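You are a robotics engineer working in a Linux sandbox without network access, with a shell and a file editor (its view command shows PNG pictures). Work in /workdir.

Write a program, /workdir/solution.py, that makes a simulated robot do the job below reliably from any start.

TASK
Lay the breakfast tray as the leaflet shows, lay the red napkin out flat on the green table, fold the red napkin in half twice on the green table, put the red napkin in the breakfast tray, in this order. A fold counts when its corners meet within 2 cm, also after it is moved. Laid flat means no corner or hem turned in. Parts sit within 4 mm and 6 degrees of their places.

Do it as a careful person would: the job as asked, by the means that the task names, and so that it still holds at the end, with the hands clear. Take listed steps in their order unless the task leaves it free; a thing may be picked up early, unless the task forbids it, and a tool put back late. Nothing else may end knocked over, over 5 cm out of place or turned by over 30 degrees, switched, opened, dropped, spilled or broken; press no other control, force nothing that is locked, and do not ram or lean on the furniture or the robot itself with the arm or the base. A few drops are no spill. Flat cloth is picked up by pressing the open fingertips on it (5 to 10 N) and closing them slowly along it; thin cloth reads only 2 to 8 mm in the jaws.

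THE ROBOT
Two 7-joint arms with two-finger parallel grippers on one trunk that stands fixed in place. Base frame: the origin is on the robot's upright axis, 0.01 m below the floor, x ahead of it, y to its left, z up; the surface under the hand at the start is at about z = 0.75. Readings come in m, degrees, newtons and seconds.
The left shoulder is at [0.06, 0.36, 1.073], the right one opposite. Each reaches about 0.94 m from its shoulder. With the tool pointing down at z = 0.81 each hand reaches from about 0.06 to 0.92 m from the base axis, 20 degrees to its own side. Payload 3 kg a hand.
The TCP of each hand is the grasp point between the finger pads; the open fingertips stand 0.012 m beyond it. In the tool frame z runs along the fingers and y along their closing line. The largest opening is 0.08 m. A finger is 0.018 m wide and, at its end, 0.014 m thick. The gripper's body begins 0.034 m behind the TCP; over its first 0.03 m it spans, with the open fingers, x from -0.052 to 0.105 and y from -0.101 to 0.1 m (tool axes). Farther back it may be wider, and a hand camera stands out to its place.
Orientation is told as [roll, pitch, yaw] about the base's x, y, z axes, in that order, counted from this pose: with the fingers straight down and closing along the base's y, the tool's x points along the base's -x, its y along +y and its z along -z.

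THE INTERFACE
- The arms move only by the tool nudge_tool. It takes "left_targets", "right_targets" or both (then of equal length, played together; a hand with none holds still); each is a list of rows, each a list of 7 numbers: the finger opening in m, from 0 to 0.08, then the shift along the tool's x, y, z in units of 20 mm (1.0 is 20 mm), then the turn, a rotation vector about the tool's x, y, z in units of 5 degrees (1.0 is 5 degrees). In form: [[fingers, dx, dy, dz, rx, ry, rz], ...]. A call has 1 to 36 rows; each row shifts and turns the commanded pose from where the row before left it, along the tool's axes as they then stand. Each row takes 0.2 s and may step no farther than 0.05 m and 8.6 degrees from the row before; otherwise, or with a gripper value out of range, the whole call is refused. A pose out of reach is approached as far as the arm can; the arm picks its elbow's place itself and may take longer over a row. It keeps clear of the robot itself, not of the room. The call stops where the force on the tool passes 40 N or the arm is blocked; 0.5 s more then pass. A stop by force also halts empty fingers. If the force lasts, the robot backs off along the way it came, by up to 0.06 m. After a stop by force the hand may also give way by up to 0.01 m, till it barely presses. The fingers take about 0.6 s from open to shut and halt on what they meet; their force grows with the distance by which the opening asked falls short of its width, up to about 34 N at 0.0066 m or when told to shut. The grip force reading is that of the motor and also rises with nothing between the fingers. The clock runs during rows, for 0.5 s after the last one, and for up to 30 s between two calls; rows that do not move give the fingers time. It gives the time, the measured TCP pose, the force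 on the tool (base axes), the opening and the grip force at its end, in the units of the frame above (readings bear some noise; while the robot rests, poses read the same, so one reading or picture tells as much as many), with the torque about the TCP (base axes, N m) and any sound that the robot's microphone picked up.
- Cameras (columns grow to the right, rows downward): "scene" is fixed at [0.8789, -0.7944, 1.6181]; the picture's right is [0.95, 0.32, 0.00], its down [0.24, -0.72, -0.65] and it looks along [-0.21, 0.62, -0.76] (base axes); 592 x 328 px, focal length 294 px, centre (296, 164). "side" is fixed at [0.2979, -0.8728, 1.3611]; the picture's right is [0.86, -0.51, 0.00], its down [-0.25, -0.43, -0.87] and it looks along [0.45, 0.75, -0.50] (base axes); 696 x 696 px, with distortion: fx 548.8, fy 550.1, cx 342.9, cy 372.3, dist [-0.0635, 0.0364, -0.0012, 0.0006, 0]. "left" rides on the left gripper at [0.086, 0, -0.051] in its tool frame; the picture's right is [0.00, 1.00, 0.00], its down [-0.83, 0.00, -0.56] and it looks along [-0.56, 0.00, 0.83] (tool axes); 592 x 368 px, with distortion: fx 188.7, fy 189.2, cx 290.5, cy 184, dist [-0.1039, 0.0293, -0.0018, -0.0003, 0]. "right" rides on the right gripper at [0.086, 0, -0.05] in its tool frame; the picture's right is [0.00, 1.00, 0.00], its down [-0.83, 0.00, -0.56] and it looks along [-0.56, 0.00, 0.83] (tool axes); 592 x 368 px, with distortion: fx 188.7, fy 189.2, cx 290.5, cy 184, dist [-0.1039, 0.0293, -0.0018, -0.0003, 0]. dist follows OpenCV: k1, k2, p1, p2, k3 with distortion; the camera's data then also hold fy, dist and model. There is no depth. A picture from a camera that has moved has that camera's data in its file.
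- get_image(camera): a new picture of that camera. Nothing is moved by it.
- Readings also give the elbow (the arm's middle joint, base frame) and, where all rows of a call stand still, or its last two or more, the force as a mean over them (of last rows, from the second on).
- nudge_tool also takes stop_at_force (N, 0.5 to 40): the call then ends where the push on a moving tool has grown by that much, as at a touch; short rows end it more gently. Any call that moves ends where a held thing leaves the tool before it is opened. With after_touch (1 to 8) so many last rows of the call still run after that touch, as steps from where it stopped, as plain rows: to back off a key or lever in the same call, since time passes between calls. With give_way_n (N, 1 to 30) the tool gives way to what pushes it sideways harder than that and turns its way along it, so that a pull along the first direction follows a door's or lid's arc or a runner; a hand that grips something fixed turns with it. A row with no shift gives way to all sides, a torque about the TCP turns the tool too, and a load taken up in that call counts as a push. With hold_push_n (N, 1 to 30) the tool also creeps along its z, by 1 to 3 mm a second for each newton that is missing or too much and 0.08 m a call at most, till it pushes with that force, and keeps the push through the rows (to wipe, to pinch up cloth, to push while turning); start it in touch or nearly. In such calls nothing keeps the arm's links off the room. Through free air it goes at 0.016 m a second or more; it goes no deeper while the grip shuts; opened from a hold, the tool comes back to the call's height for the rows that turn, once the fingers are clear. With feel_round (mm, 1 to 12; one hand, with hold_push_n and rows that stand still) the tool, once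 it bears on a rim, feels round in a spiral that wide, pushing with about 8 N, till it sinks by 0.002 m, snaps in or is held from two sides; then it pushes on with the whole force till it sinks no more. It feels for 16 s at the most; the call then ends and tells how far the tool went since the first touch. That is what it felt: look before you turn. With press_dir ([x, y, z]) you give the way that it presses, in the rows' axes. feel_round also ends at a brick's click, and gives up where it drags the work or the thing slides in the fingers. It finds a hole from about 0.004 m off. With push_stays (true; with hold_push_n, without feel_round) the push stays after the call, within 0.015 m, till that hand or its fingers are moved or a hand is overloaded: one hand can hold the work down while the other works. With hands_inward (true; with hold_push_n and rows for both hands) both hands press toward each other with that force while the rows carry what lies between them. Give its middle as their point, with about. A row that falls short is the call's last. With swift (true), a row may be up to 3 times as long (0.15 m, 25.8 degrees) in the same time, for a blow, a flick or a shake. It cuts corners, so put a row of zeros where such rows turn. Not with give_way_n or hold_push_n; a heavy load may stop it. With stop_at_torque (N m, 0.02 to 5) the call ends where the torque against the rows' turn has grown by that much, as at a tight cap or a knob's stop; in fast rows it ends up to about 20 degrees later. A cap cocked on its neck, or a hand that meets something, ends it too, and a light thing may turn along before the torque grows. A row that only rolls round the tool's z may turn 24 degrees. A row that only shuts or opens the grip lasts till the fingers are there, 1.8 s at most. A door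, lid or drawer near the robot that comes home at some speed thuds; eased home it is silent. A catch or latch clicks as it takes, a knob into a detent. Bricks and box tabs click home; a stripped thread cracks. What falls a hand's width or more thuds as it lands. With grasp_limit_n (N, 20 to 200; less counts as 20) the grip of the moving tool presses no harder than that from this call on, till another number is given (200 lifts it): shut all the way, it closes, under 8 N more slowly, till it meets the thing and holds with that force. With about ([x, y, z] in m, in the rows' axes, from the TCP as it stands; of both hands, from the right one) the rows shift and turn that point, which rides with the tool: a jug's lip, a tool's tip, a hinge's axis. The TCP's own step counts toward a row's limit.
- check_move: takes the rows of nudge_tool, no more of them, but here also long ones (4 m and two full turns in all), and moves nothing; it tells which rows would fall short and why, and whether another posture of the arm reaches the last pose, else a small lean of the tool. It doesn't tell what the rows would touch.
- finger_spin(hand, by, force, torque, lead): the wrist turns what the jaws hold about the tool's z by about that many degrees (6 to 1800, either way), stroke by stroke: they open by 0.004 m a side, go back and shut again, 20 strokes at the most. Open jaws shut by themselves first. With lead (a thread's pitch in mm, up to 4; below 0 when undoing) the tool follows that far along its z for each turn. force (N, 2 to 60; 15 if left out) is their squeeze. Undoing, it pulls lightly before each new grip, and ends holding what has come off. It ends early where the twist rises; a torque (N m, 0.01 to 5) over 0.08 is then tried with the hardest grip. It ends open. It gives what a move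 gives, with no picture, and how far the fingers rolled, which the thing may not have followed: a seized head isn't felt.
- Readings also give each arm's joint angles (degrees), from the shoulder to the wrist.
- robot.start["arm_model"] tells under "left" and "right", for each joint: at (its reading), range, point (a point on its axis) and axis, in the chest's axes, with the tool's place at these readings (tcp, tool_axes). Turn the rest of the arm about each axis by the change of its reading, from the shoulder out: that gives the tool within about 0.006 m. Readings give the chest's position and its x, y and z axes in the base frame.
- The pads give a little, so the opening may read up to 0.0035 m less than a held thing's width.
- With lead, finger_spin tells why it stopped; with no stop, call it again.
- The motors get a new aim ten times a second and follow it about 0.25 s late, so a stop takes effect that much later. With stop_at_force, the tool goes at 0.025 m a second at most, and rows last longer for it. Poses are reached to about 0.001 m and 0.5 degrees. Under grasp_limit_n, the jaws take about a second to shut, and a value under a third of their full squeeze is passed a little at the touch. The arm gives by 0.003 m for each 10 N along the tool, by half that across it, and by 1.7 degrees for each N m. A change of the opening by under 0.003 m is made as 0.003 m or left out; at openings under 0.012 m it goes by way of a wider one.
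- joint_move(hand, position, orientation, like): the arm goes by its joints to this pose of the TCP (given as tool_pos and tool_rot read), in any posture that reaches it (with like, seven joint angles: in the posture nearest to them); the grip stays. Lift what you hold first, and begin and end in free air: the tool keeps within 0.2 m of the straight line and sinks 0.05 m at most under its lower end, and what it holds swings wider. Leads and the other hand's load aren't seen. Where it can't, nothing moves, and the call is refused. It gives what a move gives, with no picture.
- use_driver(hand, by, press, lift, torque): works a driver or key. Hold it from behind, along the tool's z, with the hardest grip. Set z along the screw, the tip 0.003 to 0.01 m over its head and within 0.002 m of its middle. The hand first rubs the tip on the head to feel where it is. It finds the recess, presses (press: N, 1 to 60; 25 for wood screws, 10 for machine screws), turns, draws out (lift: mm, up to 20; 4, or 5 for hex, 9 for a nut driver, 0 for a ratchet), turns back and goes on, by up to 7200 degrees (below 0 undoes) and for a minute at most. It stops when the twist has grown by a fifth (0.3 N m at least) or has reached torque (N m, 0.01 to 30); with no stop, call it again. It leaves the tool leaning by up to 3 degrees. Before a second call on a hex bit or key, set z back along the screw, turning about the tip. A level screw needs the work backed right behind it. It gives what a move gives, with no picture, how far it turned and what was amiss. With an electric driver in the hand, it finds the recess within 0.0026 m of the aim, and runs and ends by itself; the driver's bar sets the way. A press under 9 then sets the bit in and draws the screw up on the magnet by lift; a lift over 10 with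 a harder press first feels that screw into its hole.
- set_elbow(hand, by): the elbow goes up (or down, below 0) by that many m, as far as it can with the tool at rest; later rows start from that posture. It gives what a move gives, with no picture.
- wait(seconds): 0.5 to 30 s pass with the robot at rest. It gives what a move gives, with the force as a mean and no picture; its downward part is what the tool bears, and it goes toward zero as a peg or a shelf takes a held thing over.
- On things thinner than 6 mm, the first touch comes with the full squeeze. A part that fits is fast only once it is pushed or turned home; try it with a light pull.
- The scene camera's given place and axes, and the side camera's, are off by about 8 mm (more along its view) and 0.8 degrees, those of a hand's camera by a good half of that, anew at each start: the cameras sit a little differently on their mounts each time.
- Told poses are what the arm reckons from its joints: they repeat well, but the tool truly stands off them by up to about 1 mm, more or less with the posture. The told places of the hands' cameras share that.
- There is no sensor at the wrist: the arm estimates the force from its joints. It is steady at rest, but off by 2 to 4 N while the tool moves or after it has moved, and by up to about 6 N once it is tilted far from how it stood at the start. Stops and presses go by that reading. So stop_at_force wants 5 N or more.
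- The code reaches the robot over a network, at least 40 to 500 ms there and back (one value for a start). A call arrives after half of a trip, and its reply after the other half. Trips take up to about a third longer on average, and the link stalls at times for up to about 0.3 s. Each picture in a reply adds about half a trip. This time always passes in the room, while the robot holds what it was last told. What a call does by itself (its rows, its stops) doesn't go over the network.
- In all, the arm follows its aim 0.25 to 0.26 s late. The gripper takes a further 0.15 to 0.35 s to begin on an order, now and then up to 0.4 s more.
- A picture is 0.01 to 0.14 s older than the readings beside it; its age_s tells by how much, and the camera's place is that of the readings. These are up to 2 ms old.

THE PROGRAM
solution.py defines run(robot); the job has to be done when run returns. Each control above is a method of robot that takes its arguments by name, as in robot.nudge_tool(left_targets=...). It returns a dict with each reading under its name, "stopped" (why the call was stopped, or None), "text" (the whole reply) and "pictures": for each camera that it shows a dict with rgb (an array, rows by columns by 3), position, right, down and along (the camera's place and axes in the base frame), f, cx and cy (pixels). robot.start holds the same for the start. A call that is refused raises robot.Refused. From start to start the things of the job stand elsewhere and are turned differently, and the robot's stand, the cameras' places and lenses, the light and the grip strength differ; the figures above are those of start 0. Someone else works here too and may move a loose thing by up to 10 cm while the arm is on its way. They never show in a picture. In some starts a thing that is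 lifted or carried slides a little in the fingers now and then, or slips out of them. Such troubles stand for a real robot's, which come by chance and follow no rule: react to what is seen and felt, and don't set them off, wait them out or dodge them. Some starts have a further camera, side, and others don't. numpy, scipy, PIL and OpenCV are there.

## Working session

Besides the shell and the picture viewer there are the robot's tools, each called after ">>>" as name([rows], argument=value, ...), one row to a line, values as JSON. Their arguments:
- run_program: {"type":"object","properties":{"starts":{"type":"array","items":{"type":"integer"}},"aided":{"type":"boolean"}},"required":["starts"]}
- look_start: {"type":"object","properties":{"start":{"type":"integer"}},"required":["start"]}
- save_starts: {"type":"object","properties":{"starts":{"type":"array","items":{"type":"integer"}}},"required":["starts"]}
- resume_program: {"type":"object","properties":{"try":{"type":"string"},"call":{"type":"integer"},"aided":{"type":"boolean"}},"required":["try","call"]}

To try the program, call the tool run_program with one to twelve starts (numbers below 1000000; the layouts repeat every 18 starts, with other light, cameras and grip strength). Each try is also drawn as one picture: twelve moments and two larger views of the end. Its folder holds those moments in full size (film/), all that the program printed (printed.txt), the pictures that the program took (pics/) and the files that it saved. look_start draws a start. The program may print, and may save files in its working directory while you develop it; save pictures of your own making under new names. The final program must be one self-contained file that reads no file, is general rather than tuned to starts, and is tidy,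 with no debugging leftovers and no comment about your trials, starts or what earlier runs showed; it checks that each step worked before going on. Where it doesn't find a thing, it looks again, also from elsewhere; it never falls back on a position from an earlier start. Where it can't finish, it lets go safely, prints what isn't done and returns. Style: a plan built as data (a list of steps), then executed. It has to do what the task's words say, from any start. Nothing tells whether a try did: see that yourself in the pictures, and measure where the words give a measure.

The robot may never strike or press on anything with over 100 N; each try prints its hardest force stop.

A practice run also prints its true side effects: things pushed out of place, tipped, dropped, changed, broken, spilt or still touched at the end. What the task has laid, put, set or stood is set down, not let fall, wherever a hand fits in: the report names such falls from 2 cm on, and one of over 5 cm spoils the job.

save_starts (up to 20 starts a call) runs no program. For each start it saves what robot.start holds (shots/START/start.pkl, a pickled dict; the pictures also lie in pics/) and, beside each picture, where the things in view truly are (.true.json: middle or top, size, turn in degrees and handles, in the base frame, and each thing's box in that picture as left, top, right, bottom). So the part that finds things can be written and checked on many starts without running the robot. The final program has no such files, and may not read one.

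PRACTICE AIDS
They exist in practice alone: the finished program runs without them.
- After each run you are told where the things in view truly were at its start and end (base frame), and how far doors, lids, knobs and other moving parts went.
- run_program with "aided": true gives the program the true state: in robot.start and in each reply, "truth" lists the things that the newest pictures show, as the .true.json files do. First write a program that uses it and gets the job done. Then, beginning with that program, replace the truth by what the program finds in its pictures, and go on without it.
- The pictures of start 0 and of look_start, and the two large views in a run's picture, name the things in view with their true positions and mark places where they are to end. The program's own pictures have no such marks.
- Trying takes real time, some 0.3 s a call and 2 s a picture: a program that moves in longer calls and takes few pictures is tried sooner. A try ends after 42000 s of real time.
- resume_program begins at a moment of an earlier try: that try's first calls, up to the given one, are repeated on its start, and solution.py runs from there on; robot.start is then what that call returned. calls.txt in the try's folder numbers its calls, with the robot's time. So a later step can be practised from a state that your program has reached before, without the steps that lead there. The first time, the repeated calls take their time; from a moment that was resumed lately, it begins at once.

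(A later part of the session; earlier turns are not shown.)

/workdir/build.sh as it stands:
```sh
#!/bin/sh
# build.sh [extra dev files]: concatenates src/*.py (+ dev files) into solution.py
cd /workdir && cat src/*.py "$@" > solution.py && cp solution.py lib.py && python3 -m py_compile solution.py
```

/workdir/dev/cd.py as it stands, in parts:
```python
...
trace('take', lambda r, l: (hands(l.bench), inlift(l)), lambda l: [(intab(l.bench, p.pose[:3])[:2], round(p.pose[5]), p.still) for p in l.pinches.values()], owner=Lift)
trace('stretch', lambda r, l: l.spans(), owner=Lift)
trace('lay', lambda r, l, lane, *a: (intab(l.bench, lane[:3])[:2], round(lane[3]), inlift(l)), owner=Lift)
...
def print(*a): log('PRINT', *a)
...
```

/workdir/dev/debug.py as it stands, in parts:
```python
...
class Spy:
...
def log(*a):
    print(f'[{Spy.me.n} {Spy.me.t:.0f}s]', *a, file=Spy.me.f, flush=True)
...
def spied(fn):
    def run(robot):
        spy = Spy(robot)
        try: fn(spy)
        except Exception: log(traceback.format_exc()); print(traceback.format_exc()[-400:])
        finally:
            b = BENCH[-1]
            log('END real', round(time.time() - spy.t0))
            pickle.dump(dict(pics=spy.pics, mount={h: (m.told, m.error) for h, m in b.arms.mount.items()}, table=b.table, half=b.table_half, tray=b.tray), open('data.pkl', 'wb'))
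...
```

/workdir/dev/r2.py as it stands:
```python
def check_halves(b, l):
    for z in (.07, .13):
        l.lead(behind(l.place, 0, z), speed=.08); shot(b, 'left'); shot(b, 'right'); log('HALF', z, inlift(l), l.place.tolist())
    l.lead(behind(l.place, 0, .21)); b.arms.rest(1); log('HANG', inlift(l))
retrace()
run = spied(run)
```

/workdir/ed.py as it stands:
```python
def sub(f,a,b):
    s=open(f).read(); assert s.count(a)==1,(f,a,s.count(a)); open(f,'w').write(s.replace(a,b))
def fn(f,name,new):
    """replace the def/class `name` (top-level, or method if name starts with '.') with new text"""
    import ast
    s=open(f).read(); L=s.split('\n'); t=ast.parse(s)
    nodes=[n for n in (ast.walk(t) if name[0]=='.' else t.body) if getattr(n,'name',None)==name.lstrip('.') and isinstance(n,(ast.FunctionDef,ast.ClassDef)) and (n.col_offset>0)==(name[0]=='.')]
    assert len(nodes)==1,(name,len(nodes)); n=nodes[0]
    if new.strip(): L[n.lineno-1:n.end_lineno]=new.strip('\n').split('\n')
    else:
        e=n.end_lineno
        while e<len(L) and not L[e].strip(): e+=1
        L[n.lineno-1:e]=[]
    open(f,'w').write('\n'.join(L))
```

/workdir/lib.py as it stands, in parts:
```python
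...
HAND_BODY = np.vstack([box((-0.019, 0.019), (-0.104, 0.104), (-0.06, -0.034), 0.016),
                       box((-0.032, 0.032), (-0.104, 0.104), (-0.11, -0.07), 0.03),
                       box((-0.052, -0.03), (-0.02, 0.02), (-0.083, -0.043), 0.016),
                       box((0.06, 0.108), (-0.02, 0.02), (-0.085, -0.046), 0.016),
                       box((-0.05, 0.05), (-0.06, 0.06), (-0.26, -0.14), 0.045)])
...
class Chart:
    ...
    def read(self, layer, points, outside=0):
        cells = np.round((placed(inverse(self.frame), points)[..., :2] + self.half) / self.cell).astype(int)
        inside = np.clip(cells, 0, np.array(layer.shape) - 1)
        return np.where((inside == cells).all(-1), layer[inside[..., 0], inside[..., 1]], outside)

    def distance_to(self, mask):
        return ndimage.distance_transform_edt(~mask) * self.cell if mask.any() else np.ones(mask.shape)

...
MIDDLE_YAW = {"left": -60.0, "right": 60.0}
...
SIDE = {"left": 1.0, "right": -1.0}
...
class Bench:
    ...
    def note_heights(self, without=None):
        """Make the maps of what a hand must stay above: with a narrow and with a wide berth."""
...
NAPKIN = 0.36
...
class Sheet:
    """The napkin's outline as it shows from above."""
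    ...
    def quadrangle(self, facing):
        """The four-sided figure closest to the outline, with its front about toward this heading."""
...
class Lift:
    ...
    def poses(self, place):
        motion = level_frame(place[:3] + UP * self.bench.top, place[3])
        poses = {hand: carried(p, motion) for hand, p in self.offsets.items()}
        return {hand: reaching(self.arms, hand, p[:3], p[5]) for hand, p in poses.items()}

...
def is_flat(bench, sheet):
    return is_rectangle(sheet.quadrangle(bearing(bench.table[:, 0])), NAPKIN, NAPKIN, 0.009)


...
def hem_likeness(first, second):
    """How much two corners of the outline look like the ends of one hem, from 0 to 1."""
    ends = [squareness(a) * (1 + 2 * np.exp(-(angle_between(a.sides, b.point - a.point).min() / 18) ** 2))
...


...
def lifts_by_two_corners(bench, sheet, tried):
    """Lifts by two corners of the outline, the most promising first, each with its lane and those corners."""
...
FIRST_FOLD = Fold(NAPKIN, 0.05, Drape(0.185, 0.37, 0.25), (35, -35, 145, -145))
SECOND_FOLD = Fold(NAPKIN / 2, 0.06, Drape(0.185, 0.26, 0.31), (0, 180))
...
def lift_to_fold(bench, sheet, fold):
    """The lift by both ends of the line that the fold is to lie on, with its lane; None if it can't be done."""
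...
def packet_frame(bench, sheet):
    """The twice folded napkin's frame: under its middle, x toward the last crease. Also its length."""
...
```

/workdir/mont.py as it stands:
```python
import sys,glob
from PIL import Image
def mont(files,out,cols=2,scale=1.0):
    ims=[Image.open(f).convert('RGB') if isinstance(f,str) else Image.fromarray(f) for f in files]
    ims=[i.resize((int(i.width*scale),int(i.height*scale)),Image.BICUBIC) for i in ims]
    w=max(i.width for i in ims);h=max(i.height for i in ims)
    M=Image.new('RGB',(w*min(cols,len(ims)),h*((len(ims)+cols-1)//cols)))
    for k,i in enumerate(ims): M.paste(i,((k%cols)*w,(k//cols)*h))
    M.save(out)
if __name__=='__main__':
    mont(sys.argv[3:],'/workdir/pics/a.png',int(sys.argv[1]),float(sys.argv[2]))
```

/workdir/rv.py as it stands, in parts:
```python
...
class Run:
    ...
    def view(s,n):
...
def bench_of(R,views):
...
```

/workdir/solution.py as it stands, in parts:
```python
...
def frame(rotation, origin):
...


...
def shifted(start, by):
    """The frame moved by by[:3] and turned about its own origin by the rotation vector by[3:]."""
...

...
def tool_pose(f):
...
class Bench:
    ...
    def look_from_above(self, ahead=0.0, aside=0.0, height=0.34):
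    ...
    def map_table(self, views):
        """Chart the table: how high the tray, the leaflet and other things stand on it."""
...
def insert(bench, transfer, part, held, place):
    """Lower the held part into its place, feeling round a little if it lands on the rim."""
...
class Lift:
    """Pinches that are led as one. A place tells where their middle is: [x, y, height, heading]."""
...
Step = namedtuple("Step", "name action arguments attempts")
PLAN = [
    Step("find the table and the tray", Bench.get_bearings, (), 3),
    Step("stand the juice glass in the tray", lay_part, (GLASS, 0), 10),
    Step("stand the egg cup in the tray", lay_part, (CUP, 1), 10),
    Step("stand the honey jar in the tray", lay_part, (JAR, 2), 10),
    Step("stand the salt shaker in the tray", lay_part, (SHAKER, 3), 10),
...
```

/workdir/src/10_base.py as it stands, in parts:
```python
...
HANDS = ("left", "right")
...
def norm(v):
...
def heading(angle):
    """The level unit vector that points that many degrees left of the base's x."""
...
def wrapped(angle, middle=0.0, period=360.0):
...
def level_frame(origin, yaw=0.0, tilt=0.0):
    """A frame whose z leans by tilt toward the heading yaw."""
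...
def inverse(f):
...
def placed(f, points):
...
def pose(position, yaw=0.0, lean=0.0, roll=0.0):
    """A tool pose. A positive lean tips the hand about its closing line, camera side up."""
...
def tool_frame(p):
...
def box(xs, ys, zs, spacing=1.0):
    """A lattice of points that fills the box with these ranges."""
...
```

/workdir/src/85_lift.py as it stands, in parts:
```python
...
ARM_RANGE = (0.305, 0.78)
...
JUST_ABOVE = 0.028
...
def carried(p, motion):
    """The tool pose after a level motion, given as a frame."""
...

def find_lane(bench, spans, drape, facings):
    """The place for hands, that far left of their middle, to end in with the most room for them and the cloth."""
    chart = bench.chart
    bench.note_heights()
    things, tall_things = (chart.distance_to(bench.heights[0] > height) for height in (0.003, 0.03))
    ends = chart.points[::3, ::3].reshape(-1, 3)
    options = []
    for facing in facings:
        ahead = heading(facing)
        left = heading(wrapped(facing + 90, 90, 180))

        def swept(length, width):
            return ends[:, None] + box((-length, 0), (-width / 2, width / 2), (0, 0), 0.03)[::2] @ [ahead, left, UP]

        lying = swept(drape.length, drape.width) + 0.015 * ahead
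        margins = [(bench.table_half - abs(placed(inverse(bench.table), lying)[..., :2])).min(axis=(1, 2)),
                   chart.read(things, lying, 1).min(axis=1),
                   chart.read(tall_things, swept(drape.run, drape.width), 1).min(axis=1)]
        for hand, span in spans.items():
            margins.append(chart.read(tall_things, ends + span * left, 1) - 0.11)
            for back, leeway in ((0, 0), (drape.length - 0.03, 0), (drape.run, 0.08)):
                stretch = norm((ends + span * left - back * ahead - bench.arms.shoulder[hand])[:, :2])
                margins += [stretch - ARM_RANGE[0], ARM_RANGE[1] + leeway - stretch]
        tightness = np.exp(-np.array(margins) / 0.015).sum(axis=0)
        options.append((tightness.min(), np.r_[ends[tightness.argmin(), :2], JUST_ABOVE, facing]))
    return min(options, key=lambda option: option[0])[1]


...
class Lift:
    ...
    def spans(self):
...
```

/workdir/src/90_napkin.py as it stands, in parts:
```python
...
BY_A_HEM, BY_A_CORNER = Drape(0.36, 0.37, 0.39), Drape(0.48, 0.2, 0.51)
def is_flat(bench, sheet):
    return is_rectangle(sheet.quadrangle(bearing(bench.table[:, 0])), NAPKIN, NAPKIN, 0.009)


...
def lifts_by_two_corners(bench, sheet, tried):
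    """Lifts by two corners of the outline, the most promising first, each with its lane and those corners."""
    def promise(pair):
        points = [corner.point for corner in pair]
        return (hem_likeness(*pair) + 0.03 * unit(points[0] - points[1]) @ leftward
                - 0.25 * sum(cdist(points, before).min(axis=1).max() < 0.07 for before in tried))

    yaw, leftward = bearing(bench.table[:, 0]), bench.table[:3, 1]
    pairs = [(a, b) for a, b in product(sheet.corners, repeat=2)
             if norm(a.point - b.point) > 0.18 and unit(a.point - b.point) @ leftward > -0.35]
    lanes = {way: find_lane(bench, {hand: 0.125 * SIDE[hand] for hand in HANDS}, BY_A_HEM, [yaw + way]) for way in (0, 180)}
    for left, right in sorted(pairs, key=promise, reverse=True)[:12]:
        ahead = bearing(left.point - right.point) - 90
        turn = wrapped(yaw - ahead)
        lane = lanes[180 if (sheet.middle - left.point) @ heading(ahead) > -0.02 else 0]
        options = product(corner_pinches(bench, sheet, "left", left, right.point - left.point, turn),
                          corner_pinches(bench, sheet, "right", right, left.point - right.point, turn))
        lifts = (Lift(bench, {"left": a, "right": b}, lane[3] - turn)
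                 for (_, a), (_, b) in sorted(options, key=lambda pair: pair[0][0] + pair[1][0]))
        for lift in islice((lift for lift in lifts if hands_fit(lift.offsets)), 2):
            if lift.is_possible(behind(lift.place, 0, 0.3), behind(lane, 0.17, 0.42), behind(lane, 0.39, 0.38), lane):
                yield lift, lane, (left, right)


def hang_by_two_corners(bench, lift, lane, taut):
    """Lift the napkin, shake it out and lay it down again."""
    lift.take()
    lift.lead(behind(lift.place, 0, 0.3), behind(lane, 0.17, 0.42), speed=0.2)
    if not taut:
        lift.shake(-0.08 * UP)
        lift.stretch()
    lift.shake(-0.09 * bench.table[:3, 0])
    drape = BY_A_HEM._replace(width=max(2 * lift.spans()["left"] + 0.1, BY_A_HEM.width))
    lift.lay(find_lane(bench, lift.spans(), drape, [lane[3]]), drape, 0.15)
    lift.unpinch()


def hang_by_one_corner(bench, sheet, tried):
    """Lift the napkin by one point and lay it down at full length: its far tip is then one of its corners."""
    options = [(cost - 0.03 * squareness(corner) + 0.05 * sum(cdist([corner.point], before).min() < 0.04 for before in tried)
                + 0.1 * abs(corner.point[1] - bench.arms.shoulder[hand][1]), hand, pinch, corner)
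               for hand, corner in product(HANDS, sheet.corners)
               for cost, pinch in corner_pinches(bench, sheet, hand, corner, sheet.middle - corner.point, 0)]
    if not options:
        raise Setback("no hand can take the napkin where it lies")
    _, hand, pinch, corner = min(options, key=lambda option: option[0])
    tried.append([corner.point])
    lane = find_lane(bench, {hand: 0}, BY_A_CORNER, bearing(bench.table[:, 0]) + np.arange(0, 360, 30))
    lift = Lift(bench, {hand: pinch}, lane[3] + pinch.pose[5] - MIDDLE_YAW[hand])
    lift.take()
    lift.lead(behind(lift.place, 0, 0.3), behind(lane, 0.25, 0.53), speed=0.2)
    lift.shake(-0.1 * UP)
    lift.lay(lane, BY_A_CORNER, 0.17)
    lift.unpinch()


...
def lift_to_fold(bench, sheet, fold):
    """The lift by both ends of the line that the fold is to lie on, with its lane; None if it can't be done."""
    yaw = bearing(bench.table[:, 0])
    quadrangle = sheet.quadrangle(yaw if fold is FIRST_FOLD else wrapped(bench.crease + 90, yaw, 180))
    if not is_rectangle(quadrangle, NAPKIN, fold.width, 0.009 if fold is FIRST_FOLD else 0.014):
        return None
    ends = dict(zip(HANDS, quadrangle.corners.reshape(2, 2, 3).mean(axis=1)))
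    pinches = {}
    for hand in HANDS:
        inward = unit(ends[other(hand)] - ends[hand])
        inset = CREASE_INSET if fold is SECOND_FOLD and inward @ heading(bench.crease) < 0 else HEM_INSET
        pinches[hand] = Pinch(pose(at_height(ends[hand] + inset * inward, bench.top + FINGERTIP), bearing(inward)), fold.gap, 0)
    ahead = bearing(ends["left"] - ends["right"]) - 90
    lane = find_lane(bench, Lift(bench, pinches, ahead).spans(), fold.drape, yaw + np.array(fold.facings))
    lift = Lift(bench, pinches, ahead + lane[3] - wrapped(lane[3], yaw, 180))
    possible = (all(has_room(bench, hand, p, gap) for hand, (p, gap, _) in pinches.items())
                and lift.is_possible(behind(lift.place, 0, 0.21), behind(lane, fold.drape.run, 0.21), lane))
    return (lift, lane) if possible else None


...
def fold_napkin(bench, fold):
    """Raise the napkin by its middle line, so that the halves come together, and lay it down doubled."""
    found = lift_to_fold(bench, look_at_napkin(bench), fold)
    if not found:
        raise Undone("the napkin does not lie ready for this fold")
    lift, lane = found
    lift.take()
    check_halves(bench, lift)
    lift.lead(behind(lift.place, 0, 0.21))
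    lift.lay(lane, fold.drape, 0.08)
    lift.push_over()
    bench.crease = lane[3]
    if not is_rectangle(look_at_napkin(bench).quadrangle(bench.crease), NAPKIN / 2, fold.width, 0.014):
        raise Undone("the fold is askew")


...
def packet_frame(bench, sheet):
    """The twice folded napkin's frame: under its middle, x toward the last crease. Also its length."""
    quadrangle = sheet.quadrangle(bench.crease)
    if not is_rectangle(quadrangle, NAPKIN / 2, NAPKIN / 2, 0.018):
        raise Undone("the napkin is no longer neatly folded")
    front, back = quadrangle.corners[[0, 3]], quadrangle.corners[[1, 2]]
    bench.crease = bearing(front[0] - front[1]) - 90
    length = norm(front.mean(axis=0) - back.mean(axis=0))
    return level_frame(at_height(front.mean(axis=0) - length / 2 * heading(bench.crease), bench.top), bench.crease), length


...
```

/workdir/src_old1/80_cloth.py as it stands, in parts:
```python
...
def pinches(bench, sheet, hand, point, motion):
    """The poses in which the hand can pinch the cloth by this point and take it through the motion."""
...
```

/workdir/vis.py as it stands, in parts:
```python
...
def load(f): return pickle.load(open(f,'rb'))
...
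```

```bash
cd /workdir && cat > t1.py <<'E'
from rv import *
import time
np.set_printoptions(precision=3,suppress=True)
R=Run('runs/015_start8'); ks=sorted(R.pics); N=[int(f[-8:-4]) for f in sorted(glob.glob(R.d+'/mask_*'))]
pre=[k for k in ks if k<N[0]-1][-2:]
b=bench_of(R,[R.view(k) for k in pre]); b.arms.can_follow=lambda p:True; b.corners_tried=[]
for n in N:
    t=time.time(); s=Sheet(b,[R.view(n-1),R.view(n)]); q=s.quadrangle(0); print(n,q.sides,q.stray.round(4),is_flat(b,s),round(time.time()-t,1))
    l,lane,c=next(lifts_by_two_corners(b,s,[]),(None,)*3)
    if l: print('  ',lane,[(p.pose,p.still) for p in l.pinches.values()],hem_likeness(*c).round(2),round(time.time()-t,1))
l,lane=lift_to_fold(b,s,FIRST_FOLD); print(lane,l.place,l.poses(lane))
R=Run('runs/027_start8'); s=Sheet(b,[R.view(5),R.view(6)]); b.crease=40; print(s.quadrangle(40))
l,lane=lift_to_fold(b,s,SECOND_FOLD); print(lane,l.place,l.pinches,l.poses(lane))
s=Sheet(b,[R.view(25),R.view(26)]); b.crease=-50; print(s.quadrangle(-50),packet_frame(b,s))
E
OMP_NUM_THREADS=1 python3 t1.py
```

```text
40 [0.254 0.091 0.238 0.162] 0.0244 False 0.2
   [  0.338   0.009   0.028 174.677] [(array([   0.523,    0.01 ,    0.756,    0.   ,    0.   , -104.511]), np.float64(-1.0)), (array([ 0.607, -0.143,  0.756,  0.   ,  0.   , 80.263]), np.float64(1.0))] 0.41 0.9
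59 [0.257 0.366 0.176 0.318] 0.0118 False 0.1
   [ 0.741  0.161  0.028 -5.323] [(array([ 0.561,  0.127,  0.756,  0.   ,  0.   , 24.812]), np.float64(1.0)), (array([  0.493,  -0.123,   0.756,   0.   ,   0.   , -20.382]), np.float64(1.0))] 0.54 0.8
78 [0.292 0.394 0.214 0.372] 0.0161 False 0.1
   [ 0.741  0.161  0.028 -5.323] [(array([  0.601,   0.067,   0.756,   0.   ,   0.   , -19.403]), np.float64(-1.0)), (array([  0.503,  -0.215,   0.756,   0.   ,   0.   , -25.829]), np.float64(1.0))] 0.69 0.7
98 [0.368 0.371 0.368 0.363] 0.0084 True 0.1
   [  0.338   0.009   0.028 174.677] [(array([ 0.383,  0.143,  0.756,  0.   ,  0.   , -3.749]), np.float64(-1.0)), (array([ 0.372, -0.15 ,  0.756,  0.   ,  0.   ,  4.415]), np.float64(1.0))] 0.76 0.8
[  0.63    0.036   0.028 -40.323] [ 0.547 -0.01   0.012 -2.02 ] {'left': array([   0.737,    0.162,    0.772,    0.   ,    0.   , -130.323]), 'right': array([ 0.523, -0.09 ,  0.772,  0.   ,  0.   , 49.677])}
Quadrangle(corners=array([[ 0.475,  0.199,  0.747],
       [ 0.329,  0.086,  0.747],
       [ 0.572, -0.206,  0.747],
       [ 0.712, -0.089,  0.747]]), sides=array([0.185, 0.38 , 0.183, 0.372]), stray=np.float64(0.013536237879506167))
[  0.39    0.085   0.028 174.677] [  0.525  -0.001   0.012 128.716] {'left': Pinch(pose=array([   0.585,    0.048,    0.756,    0.   ,    0.   , -141.284]), gap=0.06, still=0), 'right': Pinch(pose=array([ 0.464, -0.049,  0.756,  0.   ,  0.   , 38.716]), gap=0.06, still=0)} {'left': array([  0.398,   0.162,   0.772,   0.   ,   0.   , -95.323]), 'right': array([ 0.383,  0.008,  0.772,  0.   ,  0.   , 84.677])}
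Quadrangle(corners=array([[ 0.705, -0.088,  0.747],
       [ 0.591,  0.054,  0.747],
       [ 0.445, -0.056,  0.747],
       [ 0.572, -0.22 ,  0.747]]), sides=array([0.182, 0.183, 0.207, 0.187]), stray=np.float64(0.008723898698794391)) (array([[ 0.704,  0.71 ,  0.   ,  0.57 ],
       [-0.71 ,  0.704, -0.   , -0.085],
       [-0.   ,  0.   ,  1.   ,  0.744],
       [ 0.   ,  0.   ,  0.   ,  1.   ]]), np.float64(0.19428187745565878))
```

```bash
cd /workdir && python3 - <<'E'
from ed import *
fn('src/85_lift.py','find_lane','''def find_lane(bench, stance, drape, facings):
    """The place to end a lay in with the most room for the cloth and for hands that stand like this."""
    chart = bench.chart
    bench.note_heights()
    things, tall_things = (chart.distance_to(bench.heights[0] > height) for height in (0.003, 0.03))
    ends = chart.points[::3, ::3].reshape(-1, 1, 3)
    options = []
    for facing in facings:
        lane, forward = level_frame([0, 0, 0], facing), level_frame([0, 0, 0], wrapped(facing, 0, 180))
        lying, swept = (ends + placed(lane, box((0.015 - length, 0.015), (-drape.width / 2, drape.width / 2), (0, 0), 0.03)[::2])
                        for length in (drape.length, drape.run + 0.015))
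        margins = [(bench.table_half - abs(placed(inverse(bench.table), lying)[..., :2])).min(axis=1),
                   chart.read(things, lying, 1), chart.read(tall_things, swept, 1)]
        for hand, p in stance.items():
            tool = forward @ tool_frame(p)
            margins.append(chart.read(tall_things, ends + placed(tool, HAND_BODY[::5]), 1))
            for back, leeway in ((0, 0), (drape.length - 0.03, 0), (drape.run, 0.08)):
                stretch = norm((ends + tool[:3, 3] - back * heading(facing) - bench.arms.shoulder[hand])[..., :2])
                margins += [stretch - ARM_RANGE[0], ARM_RANGE[1] + leeway - stretch]
        tightness = np.exp(-np.hstack(margins) / 0.012).sum(axis=1) + abs(ends[:, 0, 1] - drape.length / 2 * lane[1, 0])
        options.append((tightness.min(), np.r_[ends[tightness.argmin(), 0, :2], JUST_ABOVE, facing]))
    return min(options, key=lambda option: option[0])[1]
''')
fn('src/85_lift.py','.spans','''    def stance(self):
        """The hands' poses about their middle when they stand side by side."""
        about_turn = level_frame([0, 0, 0], self.place[3] - wrapped(self.place[3], 0, 180))
        return {hand: carried(p, about_turn) for hand, p in self.offsets.items()}
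''')
f='src/90_napkin.py'
sub(f,'''    lanes = {way: find_lane(bench, {hand: 0.125 * SIDE[hand] for hand in HANDS}, BY_A_HEM, [yaw + way]) for way in (0, 180)}''','''    stance = {hand: pose([0, 0.125 * SIDE[hand], 0]) for hand in HANDS}
    lanes = {way: find_lane(bench, stance, BY_A_HEM, [yaw + way]) for way in (0, 180)}''')
sub(f,'max(2 * lift.spans()["left"] + 0.1,','max(2 * lift.stance()["left"][1] + 0.1,')
sub(f,'find_lane(bench, lift.spans(),','find_lane(bench, lift.stance(),')
sub(f,'{hand: 0}, BY_A_CORNER','{hand: pose([0, 0, 0], MIDDLE_YAW[hand])}, BY_A_CORNER')
sub(f,'ahead).spans()','ahead).stance()')
sub(f,'NAPKIN, NAPKIN, 0.009)','NAPKIN, NAPKIN, 0.011)')
sub(f,'0.009 if fold is FIRST_FOLD else 0.014','0.011 if fold is FIRST_FOLD else 0.02')
sub(f,'fold.width, 0.014)','fold.width, 0.02)')
sub(f,'NAPKIN / 2, 0.018)','NAPKIN / 2, 0.022)')
sub('dev/cd.py','l.spans()','l.stance()["left"][1].round(3)')
sub('dev/debug.py',"print(traceback.format_exc()[-400:])","__import__('builtins').print(traceback.format_exc()[-200:])")
E
./build.sh; OMP_NUM_THREADS=1 python3 t1.py | grep -E "^ *\[ " | cut -c1-50; ./build.sh dev/debug.py dev/cd.py dev/r2.py
```

```text
   [  0.329   0.01    0.028 174.677] [(array([   0
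   [ 0.66  -0.03   0.028 -5.323] [(array([ 0.561, 
   [ 0.66  -0.03   0.028 -5.323] [(array([  0.601,
   [  0.329   0.01    0.028 174.677] [(array([ 0.3
[  0.614  -0.035   0.028 -40.323] [ 0.547 -0.01   
       [ 0.329,  0.086,  0.747],
       [ 0.572, -0.206,  0.747],
       [ 0.712, -0.089,  0.747]]), sides=array([0.
[  0.365   0.006   0.028 174.677] [  0.525  -0.001
       [ 0.591,  0.054,  0.747],
       [ 0.445, -0.056,  0.747],
       [ 0.572, -0.22 ,  0.747]]), sides=array([0.
       [ 0.   ,  0.   ,  0.   ,  1.   ]]), np.floa
```

>>> run_program(starts=[4,10,14,16], aided=true)

```text
start 4: the program crashed; ended at 21 s after 23 calls; force stops 0; side effects: none; picture: runs/031_start4/film.png
truly, at the start (base frame, m): blue juice glass middle [0.539, 0.211, 0.773], turned -38.0 degrees; white egg cup middle [0.732, 0.215, 0.758], turned -127.0 degrees; small honey jar middle [0.532, 0.292, 0.755], turned -101.0 degrees; salt shaker middle [0.619, 0.324, 0.764], turned -69.0 degrees; white egg middle [0.762, 0.307, 0.752], turned -45.0 degrees; red napkin middle [0.632, -0.028, 0.754], its own corners [[0.583, 0.066, 0.733], [0.535, -0.026, 0.741], [0.603, -0.159, 0.733], [0.708, 0.007, 0.733]], 28% lying open; green table top [0.744, -0.025, 0.732], turned -96.0 degrees; breakfast tray top [0.527, -0.329, 0.738], turned -96.0 degrees; egg rest middle [0.538, 0.409, 0.739], turned -96.0 degrees; breakfast tray middle [0.561, -0.333, 0.741], turned -96.0 degrees; breakfast tray leaflet middle [0.937, -0.257, 0.865], turned -94.0 degrees
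truly, at the end (base frame, m): blue juice glass middle [0.539, 0.211, 0.773], turned -38.0 degrees; white egg cup middle [0.732, 0.215, 0.758], turned -127.0 degrees; small honey jar middle [0.532, 0.292, 0.755], turned -101.0 degrees; salt shaker middle [0.619, 0.324, 0.764], turned -69.0 degrees; white egg middle [0.762, 0.307, 0.752], turned -45.0 degrees; red napkin middle [0.632, -0.028, 0.754], its own corners [[0.583, 0.066, 0.733], [0.535, -0.026, 0.741], [0.603, -0.159, 0.733], [0.708, 0.007, 0.733]], 28% lying open; green table top [0.744, -0.025, 0.732], turned -96.0 degrees; breakfast tray top [0.527, -0.329, 0.738], turned -96.0 degrees; breakfast tray middle [0.561, -0.333, 0.741], turned -96.0 degrees; breakfast tray leaflet middle [0.937, -0.257, 0.865], turned -94.0 degrees; egg rest middle [0.538, 0.409, 0.739], turned -96.0 degrees
Traceback (most recent call last):
  File "solution.py", line 1753, in run
    try: fn(spy)
         ~~^^^^^
  File "solution.py", line 1689, in run
    step.action(bench, *step.arguments)
    ~~~~~~~~~~~^^^^^^^^^^^^^^^^^^^^^^^^
  File "solution.py", line 1729, in w
    try: r = fn(*a, **k)
             ~~^^^^^^^^^
  File "solution.py", line 1140, in lay_part
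    locate(bench, part)
    ~~~~~~^^^^^^^^^^^^^
  File "solution.py", line 1733, in w
    if after: log(name, after(r, *a, **k))
              ~~~^^^^^^^^^^^^^^^^^^^^^^^^^
  File "solution.py", line 1720, in log
    print(f'[{Spy.me.n} {Spy.me.t:.0f}s]', *a, file=Spy.me.f, flush=True)
    ~~~~~^^^^^^^^^^^^^^^^^^^^^^^^^^^^^^^^^^^^^^^^^^^^^^^^^^^^^^^^^^^^^^^^
TypeError: print() got an unexpected keyword argument 'file'

During handling of the above exception, another exception occurred:

Traceback (most recent call last):
  File "solution.py", line 1754, in run
    except Exception: log(traceback.format_exc()); __import__('builtins').print(traceback.format_exc()[-200:])
                      ~~~^^^^^^^^^^^^^^^^^^^^^^^^
  File "solution.py", line 1720, in log
    print(f'[{Spy.me.n} {Spy.me.t:.0f}s]', *a, file=Spy.me.f, flush=True)
    ~~~~~^^^^^^^^^^^^^^^^^^^^^^^^^^^^^^^^^^^^^^^^^^^^^^^^^^^^^^^^^^^^^^^^
TypeError: print() got an unexpected keyword argument 'file'

During handling of the above exception, another exception occurred:

Traceback (most recent call last):
  File "solution.py", line 1757, in run
    log('END real', round(time.time() - spy.t0))
    ~~~^^^^^^^^^^^^^^^^^^^^^^^^^^^^^^^^^^^^^^^^^
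  File "solution.py", line 1720, in log
    print(f'[{Spy.me.n} {Spy.me.t:.0f}s]', *a, file=Spy.me.f, flush=True)
    ~~~~~^^^^^^^^^^^^^^^^^^^^^^^^^^^^^^^^^^^^^^^^^^^^^^^^^^^^^^^^^^^^^^^^
TypeError: print() got an unexpected keyword argument 'file'

start 10: the program crashed; ended at 19 s after 24 calls; force stops 0; side effects: none; picture: runs/031_start10/film.png
truly, at the start (base frame, m): blue juice glass middle [0.653, 0.185, 0.779], turned -46.0 degrees; white egg cup middle [0.465, 0.211, 0.764], turned 55.0 degrees; small honey jar middle [0.385, 0.039, 0.761], turned -172.0 degrees; salt shaker middle [0.368, 0.197, 0.77], turned -148.0 degrees; white egg middle [0.635, 0.03, 0.758], turned 80.0 degrees; red napkin middle [0.472, -0.13, 0.76], its own corners [[0.403, -0.066, 0.739], [0.387, -0.183, 0.742], [0.461, -0.231, 0.75], [0.555, -0.049, 0.739]], 27% lying open; green table top [0.563, -0.142, 0.738], turned -91.0 degrees; breakfast tray top [0.371, -0.462, 0.744], turned -91.0 degrees; breakfast tray leaflet middle [0.754, -0.312, 0.871], turned -90.0 degrees; egg rest middle [0.323, 0.274, 0.745], turned -91.0 degrees; breakfast tray middle [0.405, -0.463, 0.747], turned -91.0 degrees
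truly, at the end (base frame, m): blue juice glass middle [0.653, 0.185, 0.779], turned -46.0 degrees; white egg cup middle [0.465, 0.211, 0.764], turned 55.0 degrees; small honey jar middle [0.385, 0.039, 0.761], turned -172.0 degrees; salt shaker middle [0.368, 0.197, 0.77], turned -148.0 degrees; white egg middle [0.635, 0.03, 0.758], turned 80.0 degrees; red napkin middle [0.472, -0.13, 0.76], its own corners [[0.403, -0.066, 0.739], [0.387, -0.183, 0.742], [0.461, -0.231, 0.75], [0.555, -0.049, 0.739]], 27% lying open; green table top [0.563, -0.142, 0.738], turned -91.0 degrees; breakfast tray top [0.371, -0.462, 0.744], turned -91.0 degrees; breakfast tray middle [0.405, -0.463, 0.747], turned -91.0 degrees; breakfast tray leaflet middle [0.754, -0.312, 0.871], turned -90.0 degrees; egg rest middle [0.323, 0.274, 0.745], turned -91.0 degrees
Traceback (most recent call last):
  File "solution.py", line 1753, in run
    try: fn(spy)
         ~~^^^^^
  File "solution.py", line 1689, in run
    step.action(bench, *step.arguments)
    ~~~~~~~~~~~^^^^^^^^^^^^^^^^^^^^^^^^
  File "solution.py", line 1729, in w
    try: r = fn(*a, **k)
             ~~^^^^^^^^^
  File "solution.py", line 1140, in lay_part
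    locate(bench, part)
    ~~~~~~^^^^^^^^^^^^^
  File "solution.py", line 1733, in w
    if after: log(name, after(r, *a, **k))
              ~~~^^^^^^^^^^^^^^^^^^^^^^^^^
  File "solution.py", line 1720, in log
    print(f'[{Spy.me.n} {Spy.me.t:.0f}s]', *a, file=Spy.me.f, flush=True)
    ~~~~~^^^^^^^^^^^^^^^^^^^^^^^^^^^^^^^^^^^^^^^^^^^^^^^^^^^^^^^^^^^^^^^^
TypeError: print() got an unexpected keyword argument 'file'

During handling of the above exception, another exception occurred:

Traceback (most recent call last):
  File "solution.py", line 1754, in run
    except Exception: log(traceback.format_exc()); __import__('builtins').print(traceback.format_exc()[-200:])
                      ~~~^^^^^^^^^^^^^^^^^^^^^^^^
  File "solution.py", line 1720, in log
    print(f'[{Spy.me.n} {Spy.me.t:.0f}s]', *a, file=Spy.me.f, flush=True)
    ~~~~~^^^^^^^^^^^^^^^^^^^^^^^^^^^^^^^^^^^^^^^^^^^^^^^^^^^^^^^^^^^^^^^^
TypeError: print() got an unexpected keyword argument 'file'

During handling of the above exception, another exception occurred:

Traceback (most recent call last):
  File "solution.py", line 1757, in run
    log('END real', round(time.time() - spy.t0))
    ~~~^^^^^^^^^^^^^^^^^^^^^^^^^^^^^^^^^^^^^^^^^
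  File "solution.py", line 1720, in log
    print(f'[{Spy.me.n} {Spy.me.t:.0f}s]', *a, file=Spy.me.f, flush=True)
    ~~~~~^^^^^^^^^^^^^^^^^^^^^^^^^^^^^^^^^^^^^^^^^^^^^^^^^^^^^^^^^^^^^^^^
TypeError: print() got an unexpected keyword argument 'file'

start 14: the program crashed; ended at 20 s after 23 calls; force stops 0; side effects: none; picture: runs/031_start14/film.png
truly, at the start (base frame, m): blue juice glass middle [0.846, 0.376, 0.775], turned 19.0 degrees; white egg cup middle [0.713, 0.344, 0.76], turned 113.0 degrees; small honey jar middle [0.514, 0.157, 0.757], turned 167.0 degrees; salt shaker middle [0.605, 0.303, 0.766], turned -51.0 degrees; white egg middle [0.73, 0.142, 0.754], turned -180.0 degrees; red napkin middle [0.695, -0.086, 0.755], its own corners [[0.651, 0.014, 0.735], [0.606, -0.091, 0.739], [0.661, -0.127, 0.772], [0.796, -0.088, 0.735]], 29% lying open; green table top [0.777, -0.071, 0.734], turned -88.0 degrees; breakfast tray top [0.603, -0.402, 0.74], turned -88.0 degrees; egg rest middle [0.514, 0.331, 0.741], turned -88.0 degrees; breakfast tray middle [0.637, -0.401, 0.743], turned -88.0 degrees
truly, at the end (base frame, m): blue juice glass middle [0.846, 0.376, 0.775], turned 19.0 degrees; white egg cup middle [0.713, 0.344, 0.76], turned 113.0 degrees; small honey jar middle [0.514, 0.157, 0.757], turned 167.0 degrees; salt shaker middle [0.605, 0.303, 0.766], turned -51.0 degrees; white egg middle [0.73, 0.142, 0.754], turned -180.0 degrees; red napkin middle [0.695, -0.086, 0.755], its own corners [[0.651, 0.014, 0.735], [0.606, -0.091, 0.739], [0.661, -0.127, 0.772], [0.796, -0.088, 0.735]], 29% lying open; green table top [0.777, -0.071, 0.734], turned -88.0 degrees; breakfast tray top [0.603, -0.402, 0.74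], turned -88.0 degrees; breakfast tray middle [0.637, -0.401, 0.743], turned -88.0 degrees; breakfast tray leaflet middle [1.016, -0.245, 0.867], turned -89.0 degrees; egg rest middle [0.514, 0.331, 0.741], turned -88.0 degrees
Traceback (most recent call last):
  File "solution.py", line 1753, in run
    try: fn(spy)
         ~~^^^^^
  File "solution.py", line 1689, in run
    step.action(bench, *step.arguments)
    ~~~~~~~~~~~^^^^^^^^^^^^^^^^^^^^^^^^
  File "solution.py", line 1729, in w
    try: r = fn(*a, **k)
             ~~^^^^^^^^^
  File "solution.py", line 1140, in lay_part
    locate(bench, part)
    ~~~~~~^^^^^^^^^^^^^
  File "solution.py", line 1733, in w
    if after: log(name, after(r, *a, **k))
              ~~~^^^^^^^^^^^^^^^^^^^^^^^^^
  File "solution.py", line 1720, in log
    print(f'[{Spy.me.n} {Spy.me.t:.0f}s]', *a, file=Spy.me.f, flush=True)
    ~~~~~^^^^^^^^^^^^^^^^^^^^^^^^^^^^^^^^^^^^^^^^^^^^^^^^^^^^^^^^^^^^^^^^
TypeError: print() got an unexpected keyword argument 'file'

During handling of the above exception, another exception occurred:

Traceback (most recent call last):
  File "solution.py", line 1754, in run
    except Exception: log(traceback.format_exc()); __import__('builtins').print(traceback.format_exc()[-200:])
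                      ~~~^^^^^^^^^^^^^^^^^^^^^^^^
  File "solution.py", line 1720, in log
    print(f'[{Spy.me.n} {Spy.me.t:.0f}s]', *a, file=Spy.me.f, flush=True)
    ~~~~~^^^^^^^^^^^^^^^^^^^^^^^^^^^^^^^^^^^^^^^^^^^^^^^^^^^^^^^^^^^^^^^^
TypeError: print() got an unexpected keyword argument 'file'

During handling of the above exception, another exception occurred:

Traceback (most recent call last):
  File "solution.py", line 1757, in run
    log('END real', round(time.time() - spy.t0))
    ~~~^^^^^^^^^^^^^^^^^^^^^^^^^^^^^^^^^^^^^^^^^
  File "solution.py", line 1720, in log
    print(f'[{Spy.me.n} {Spy.me.t:.0f}s]', *a, file=Spy.me.f, flush=True)
    ~~~~~^^^^^^^^^^^^^^^^^^^^^^^^^^^^^^^^^^^^^^^^^^^^^^^^^^^^^^^^^^^^^^^^
TypeError: print() got an unexpected keyword argument 'file'

start 16: the program crashed; ended at 25 s after 23 calls; force stops 0; side effects: none; picture: runs/031_start16/film.png
truly, at the start (base frame, m): blue juice glass middle [0.547, -0.073, 0.784], turned -153.0 degrees; white egg cup middle [0.672, 0.115, 0.769], turned 38.0 degrees; small honey jar middle [0.32, 0.161, 0.766], turned -108.0 degrees; salt shaker middle [0.397, -0.092, 0.775], turned 39.0 degrees; white egg middle [0.46, 0.041, 0.763], turned 99.0 degrees; red napkin middle [0.55, -0.278, 0.763], its own corners [[0.537, -0.172, 0.743], [0.448, -0.267, 0.751], [0.504, -0.334, 0.772], [0.629, -0.262, 0.743]], 26% lying open; green table top [0.607, -0.263, 0.743], turned -95.0 degrees; breakfast tray top [0.396, -0.571, 0.749], turned -95.0 degrees; breakfast tray middle [0.43, -0.574, 0.752], turned -95.0 degrees; breakfast tray leaflet middle [0.79, -0.514, 0.875], turned -89.0 degrees; egg rest middle [0.393, 0.167, 0.75], turned -95.0 degrees
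truly, at the end (base frame, m): blue juice glass middle [0.547, -0.073, 0.784], turned -153.0 degrees; white egg cup middle [0.672, 0.115, 0.769], turned 38.0 degrees; small honey jar middle [0.32, 0.161, 0.766], turned -108.0 degrees; salt shaker middle [0.397, -0.092, 0.775], turned 39.0 degrees; white egg middle [0.46, 0.041, 0.763], turned 99.0 degrees; red napkin middle [0.55, -0.278, 0.763], its own corners [[0.537, -0.172, 0.743], [0.448, -0.267, 0.751], [0.504, -0.334, 0.772], [0.629, -0.262, 0.743]], 26% lying open; green table top [0.607, -0.263, 0.743], turned -95.0 degrees; breakfast tray top [0.396, -0.571, 0.749], turned -95.0 degrees; breakfast tray middle [0.43, -0.574, 0.752], turned -95.0 degrees; breakfast tray leaflet middle [0.79, -0.514, 0.875], turned -89.0 degrees; egg rest middle [0.393, 0.167, 0.75], turned -95.0 degrees
Traceback (most recent call last):
  File "solution.py", line 1753, in run
    try: fn(spy)
         ~~^^^^^
  File "solution.py", line 1689, in run
    step.action(bench, *step.arguments)
    ~~~~~~~~~~~^^^^^^^^^^^^^^^^^^^^^^^^
  File "solution.py", line 1729, in w
    try: r = fn(*a, **k)
             ~~^^^^^^^^^
  File "solution.py", line 1140, in lay_part
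    locate(bench, part)
    ~~~~~~^^^^^^^^^^^^^
  File "solution.py", line 1733, in w
    if after: log(name, after(r, *a, **k))
              ~~~^^^^^^^^^^^^^^^^^^^^^^^^^
  File "solution.py", line 1720, in log
    print(f'[{Spy.me.n} {Spy.me.t:.0f}s]', *a, file=Spy.me.f, flush=True)
    ~~~~~^^^^^^^^^^^^^^^^^^^^^^^^^^^^^^^^^^^^^^^^^^^^^^^^^^^^^^^^^^^^^^^^
TypeError: print() got an unexpected keyword argument 'file'

During handling of the above exception, another exception occurred:

Traceback (most recent call last):
  File "solution.py", line 1754, in run
    except Exception: log(traceback.format_exc()); __import__('builtins').print(traceback.format_exc()[-200:])
                      ~~~^^^^^^^^^^^^^^^^^^^^^^^^
  File "solution.py", line 1720, in log
    print(f'[{Spy.me.n} {Spy.me.t:.0f}s]', *a, file=Spy.me.f, flush=True)
    ~~~~~^^^^^^^^^^^^^^^^^^^^^^^^^^^^^^^^^^^^^^^^^^^^^^^^^^^^^^^^^^^^^^^^
TypeError: print() got an unexpected keyword argument 'file'

During handling of the above exception, another exception occurred:

Traceback (most recent call last):
  File "solution.py", line 1757, in run
    log('END real', round(time.time() - spy.t0))
    ~~~^^^^^^^^^^^^^^^^^^^^^^^^^^^^^^^^^^^^^^^^^
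  File "solution.py", line 1720, in log
    print(f'[{Spy.me.n} {Spy.me.t:.0f}s]', *a, file=Spy.me.f, flush=True)
    ~~~~~^^^^^^^^^^^^^^^^^^^^^^^^^^^^^^^^^^^^^^^^^^^^^^^^^^^^^^^^^^^^^^^^
TypeError: print() got an unexpected keyword argument 'file'
```

```bash
cd /workdir && python3 - <<'E'
from ed import *
sub('dev/debug.py',"    print(f'[{Spy.me.n} {Spy.me.t:.0f}s]', *a,","    __import__('builtins').print(f'[{Spy.me.n} {Spy.me.t:.0f}s]', *a,")
E
cat > mock.py <<'E'
"""smoke test of the napkin stage of solution.py with a kinematic fake robot"""
import os,sys,pickle,numpy as np,cv2,inspect
os.makedirs('/tmp/mock',exist_ok=True); sys.path.insert(0,'/workdir'); os.chdir('/tmp/mock')
import solution as S
from solution import *
D=pickle.load(open('/workdir/runs/015_start8/data.pkl','rb')); P0=[p for p in D['pics'].values() if p['cam']=='left'][0]
def rect(f,x0,x1,w): return placed(f,[[x1,w/2,0],[x0,w/2,0],[x0,-w/2,0],[x1,-w/2,0]])
class R:
    class Refused(Exception): pass
    def __init__(s):
        s.f={h:tool_frame(pose([.5,.25*SIDE[h],1.0])) for h in HANDS}; s.g=dict.fromkeys(HANDS,.08); s.cloth=rect(D['table']@level_frame([-.14,.1,0]),-.1,.1,.3); s.start=s.wait()
        K=np.array([[P0['f'],0,P0['cx']-.5],[0,P0['fy'],P0['cy']-.5],[0,0,1]]); px=np.indices((368,592))[::-1].reshape(2,-1).T.astype(float)
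        s.rays=np.c_[cv2.undistortPoints(px[:,None],K,np.array(P0['dist'],float))[:,0],np.ones(len(px))]
    def wait(s,**k):
        r={'time_s':0,'text':'time_s','stopped':None,'chest axes':np.eye(3),'chest position':[0,0,1.073],'truth':[dict(name='red napkin',own_corners=s.cloth,lies_open=1,top_z=.75)]}
        for h in HANDS: p=tool_pose(s.f[h]); r.update({h+'_tool_pos':p[:3],h+'_tool_rot':p[3:],h+'_finger_gap':max(s.g[h],.002),h+'_force':[0,0,0]})
        return r
    def check_move(s,**k): return {'text':''}
    def nudge_tool(s,**k):
        n={len(k[h+'_targets']) for h in HANDS if h+'_targets' in k}; assert len(n)==1 and 0<max(n)<=36
        for h in HANDS:
            f0=s.f[h]
            for r in k.get(h+'_targets',[]):
                r=np.array(r); m=3 if k.get('swift') else 1; assert 0<=r[0]<=.08 and norm(r[1:4])*.02<=.05*m and norm(r[4:])*5<=8.6*m,r
                s.g[h]=r[0]; s.f[h]=s.f[h]@frame(Rotation.from_rotvec(r[4:]*5,degrees=True).as_matrix(),r[1:4]*.02)
            if h+'_targets' in k and k.get('hold_push_n') and s.g[h]==.08: s.cloth=placed(s.f[h]@inverse(f0),s.cloth)
        return s.wait()
    def get_image(s,camera):
        h=camera if camera in HANDS else 'left'; t,e=D['mount'][h]; c=s.f[h]@t; ct=c@shifted(np.eye(4),e); d=s.rays@ct[:3,:3].T
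        p=ct[:3,3]+d*((D['table'][2,3]-ct[2,3])/np.minimum(d[:,2],-1e-3))[:,None]; im=np.full((len(p),3),120,np.uint8)
        for q,col in ((rect(D['table'],-.35,.35,.99),(100,130,95)),(rect(D['tray'],-.158,.158,.248),(140,80,45)),(rect(D['table']@level_frame([.2,-.2,0]),-.1,.1,.42),(220,210,200)),(s.cloth,(200,50,50))):
            im[np.all([np.cross(b-a,p-a)[:,2]>0 for a,b in zip(q,np.roll(q,-1,0))],0)]=col
        r=s.wait(); r['pictures']={camera:dict({k:P0[k] for k in ('f','fy','cx','cy','dist')},rgb=im.reshape(368,592,3),position=c[:3,3],right=c[:3,0],down=c[:3,1],along=c[:3,2])}; return r
r=R()
def bearings(b):
    for h in HANDS: b.arms.mount[h].error=D['mount'][h][1]
    b.table,b.table_half,b.tray=D['table'],D['half'],D['tray']; b.map_table(b.look_from_above())
_lay=Lift.lay
def lay(l,lane,d,*a): _lay(l,lane,d,*a); r.cloth=rect(level_frame([*lane[:2],l.bench.top],lane[3]),.015-d.length,.015,.185 if d is SECOND_FOLD.drape else .364)
Lift.lay=lay
_un=Lift.unpinch
def un(l,*a):
    _un(l,*a)
    if len(l.pinches)==1: r.cloth=rect(D['tray']@level_frame([-.03,0,0]),-.09,.09,.18)
Lift.unpinch=un
S.PLAN[:]=[Step('b',bearings,(),1)]+[s._replace(attempts=2) for s in S.PLAN if 'napkin' in s.name and 'off' not in s.name]
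S.run(r)
if os.path.exists('log.txt'): os.system("grep -A12 -E 'Traceback' log.txt | tail -8; grep -E 'PRINT|END' log.txt | cut -c1-150; rm log.txt")
E
./build.sh dev/debug.py dev/cd.py dev/r2.py; OMP_NUM_THREADS=1 python3 mock.py 2>&1 | tail
```

```text
[109 0s] END real 7
```

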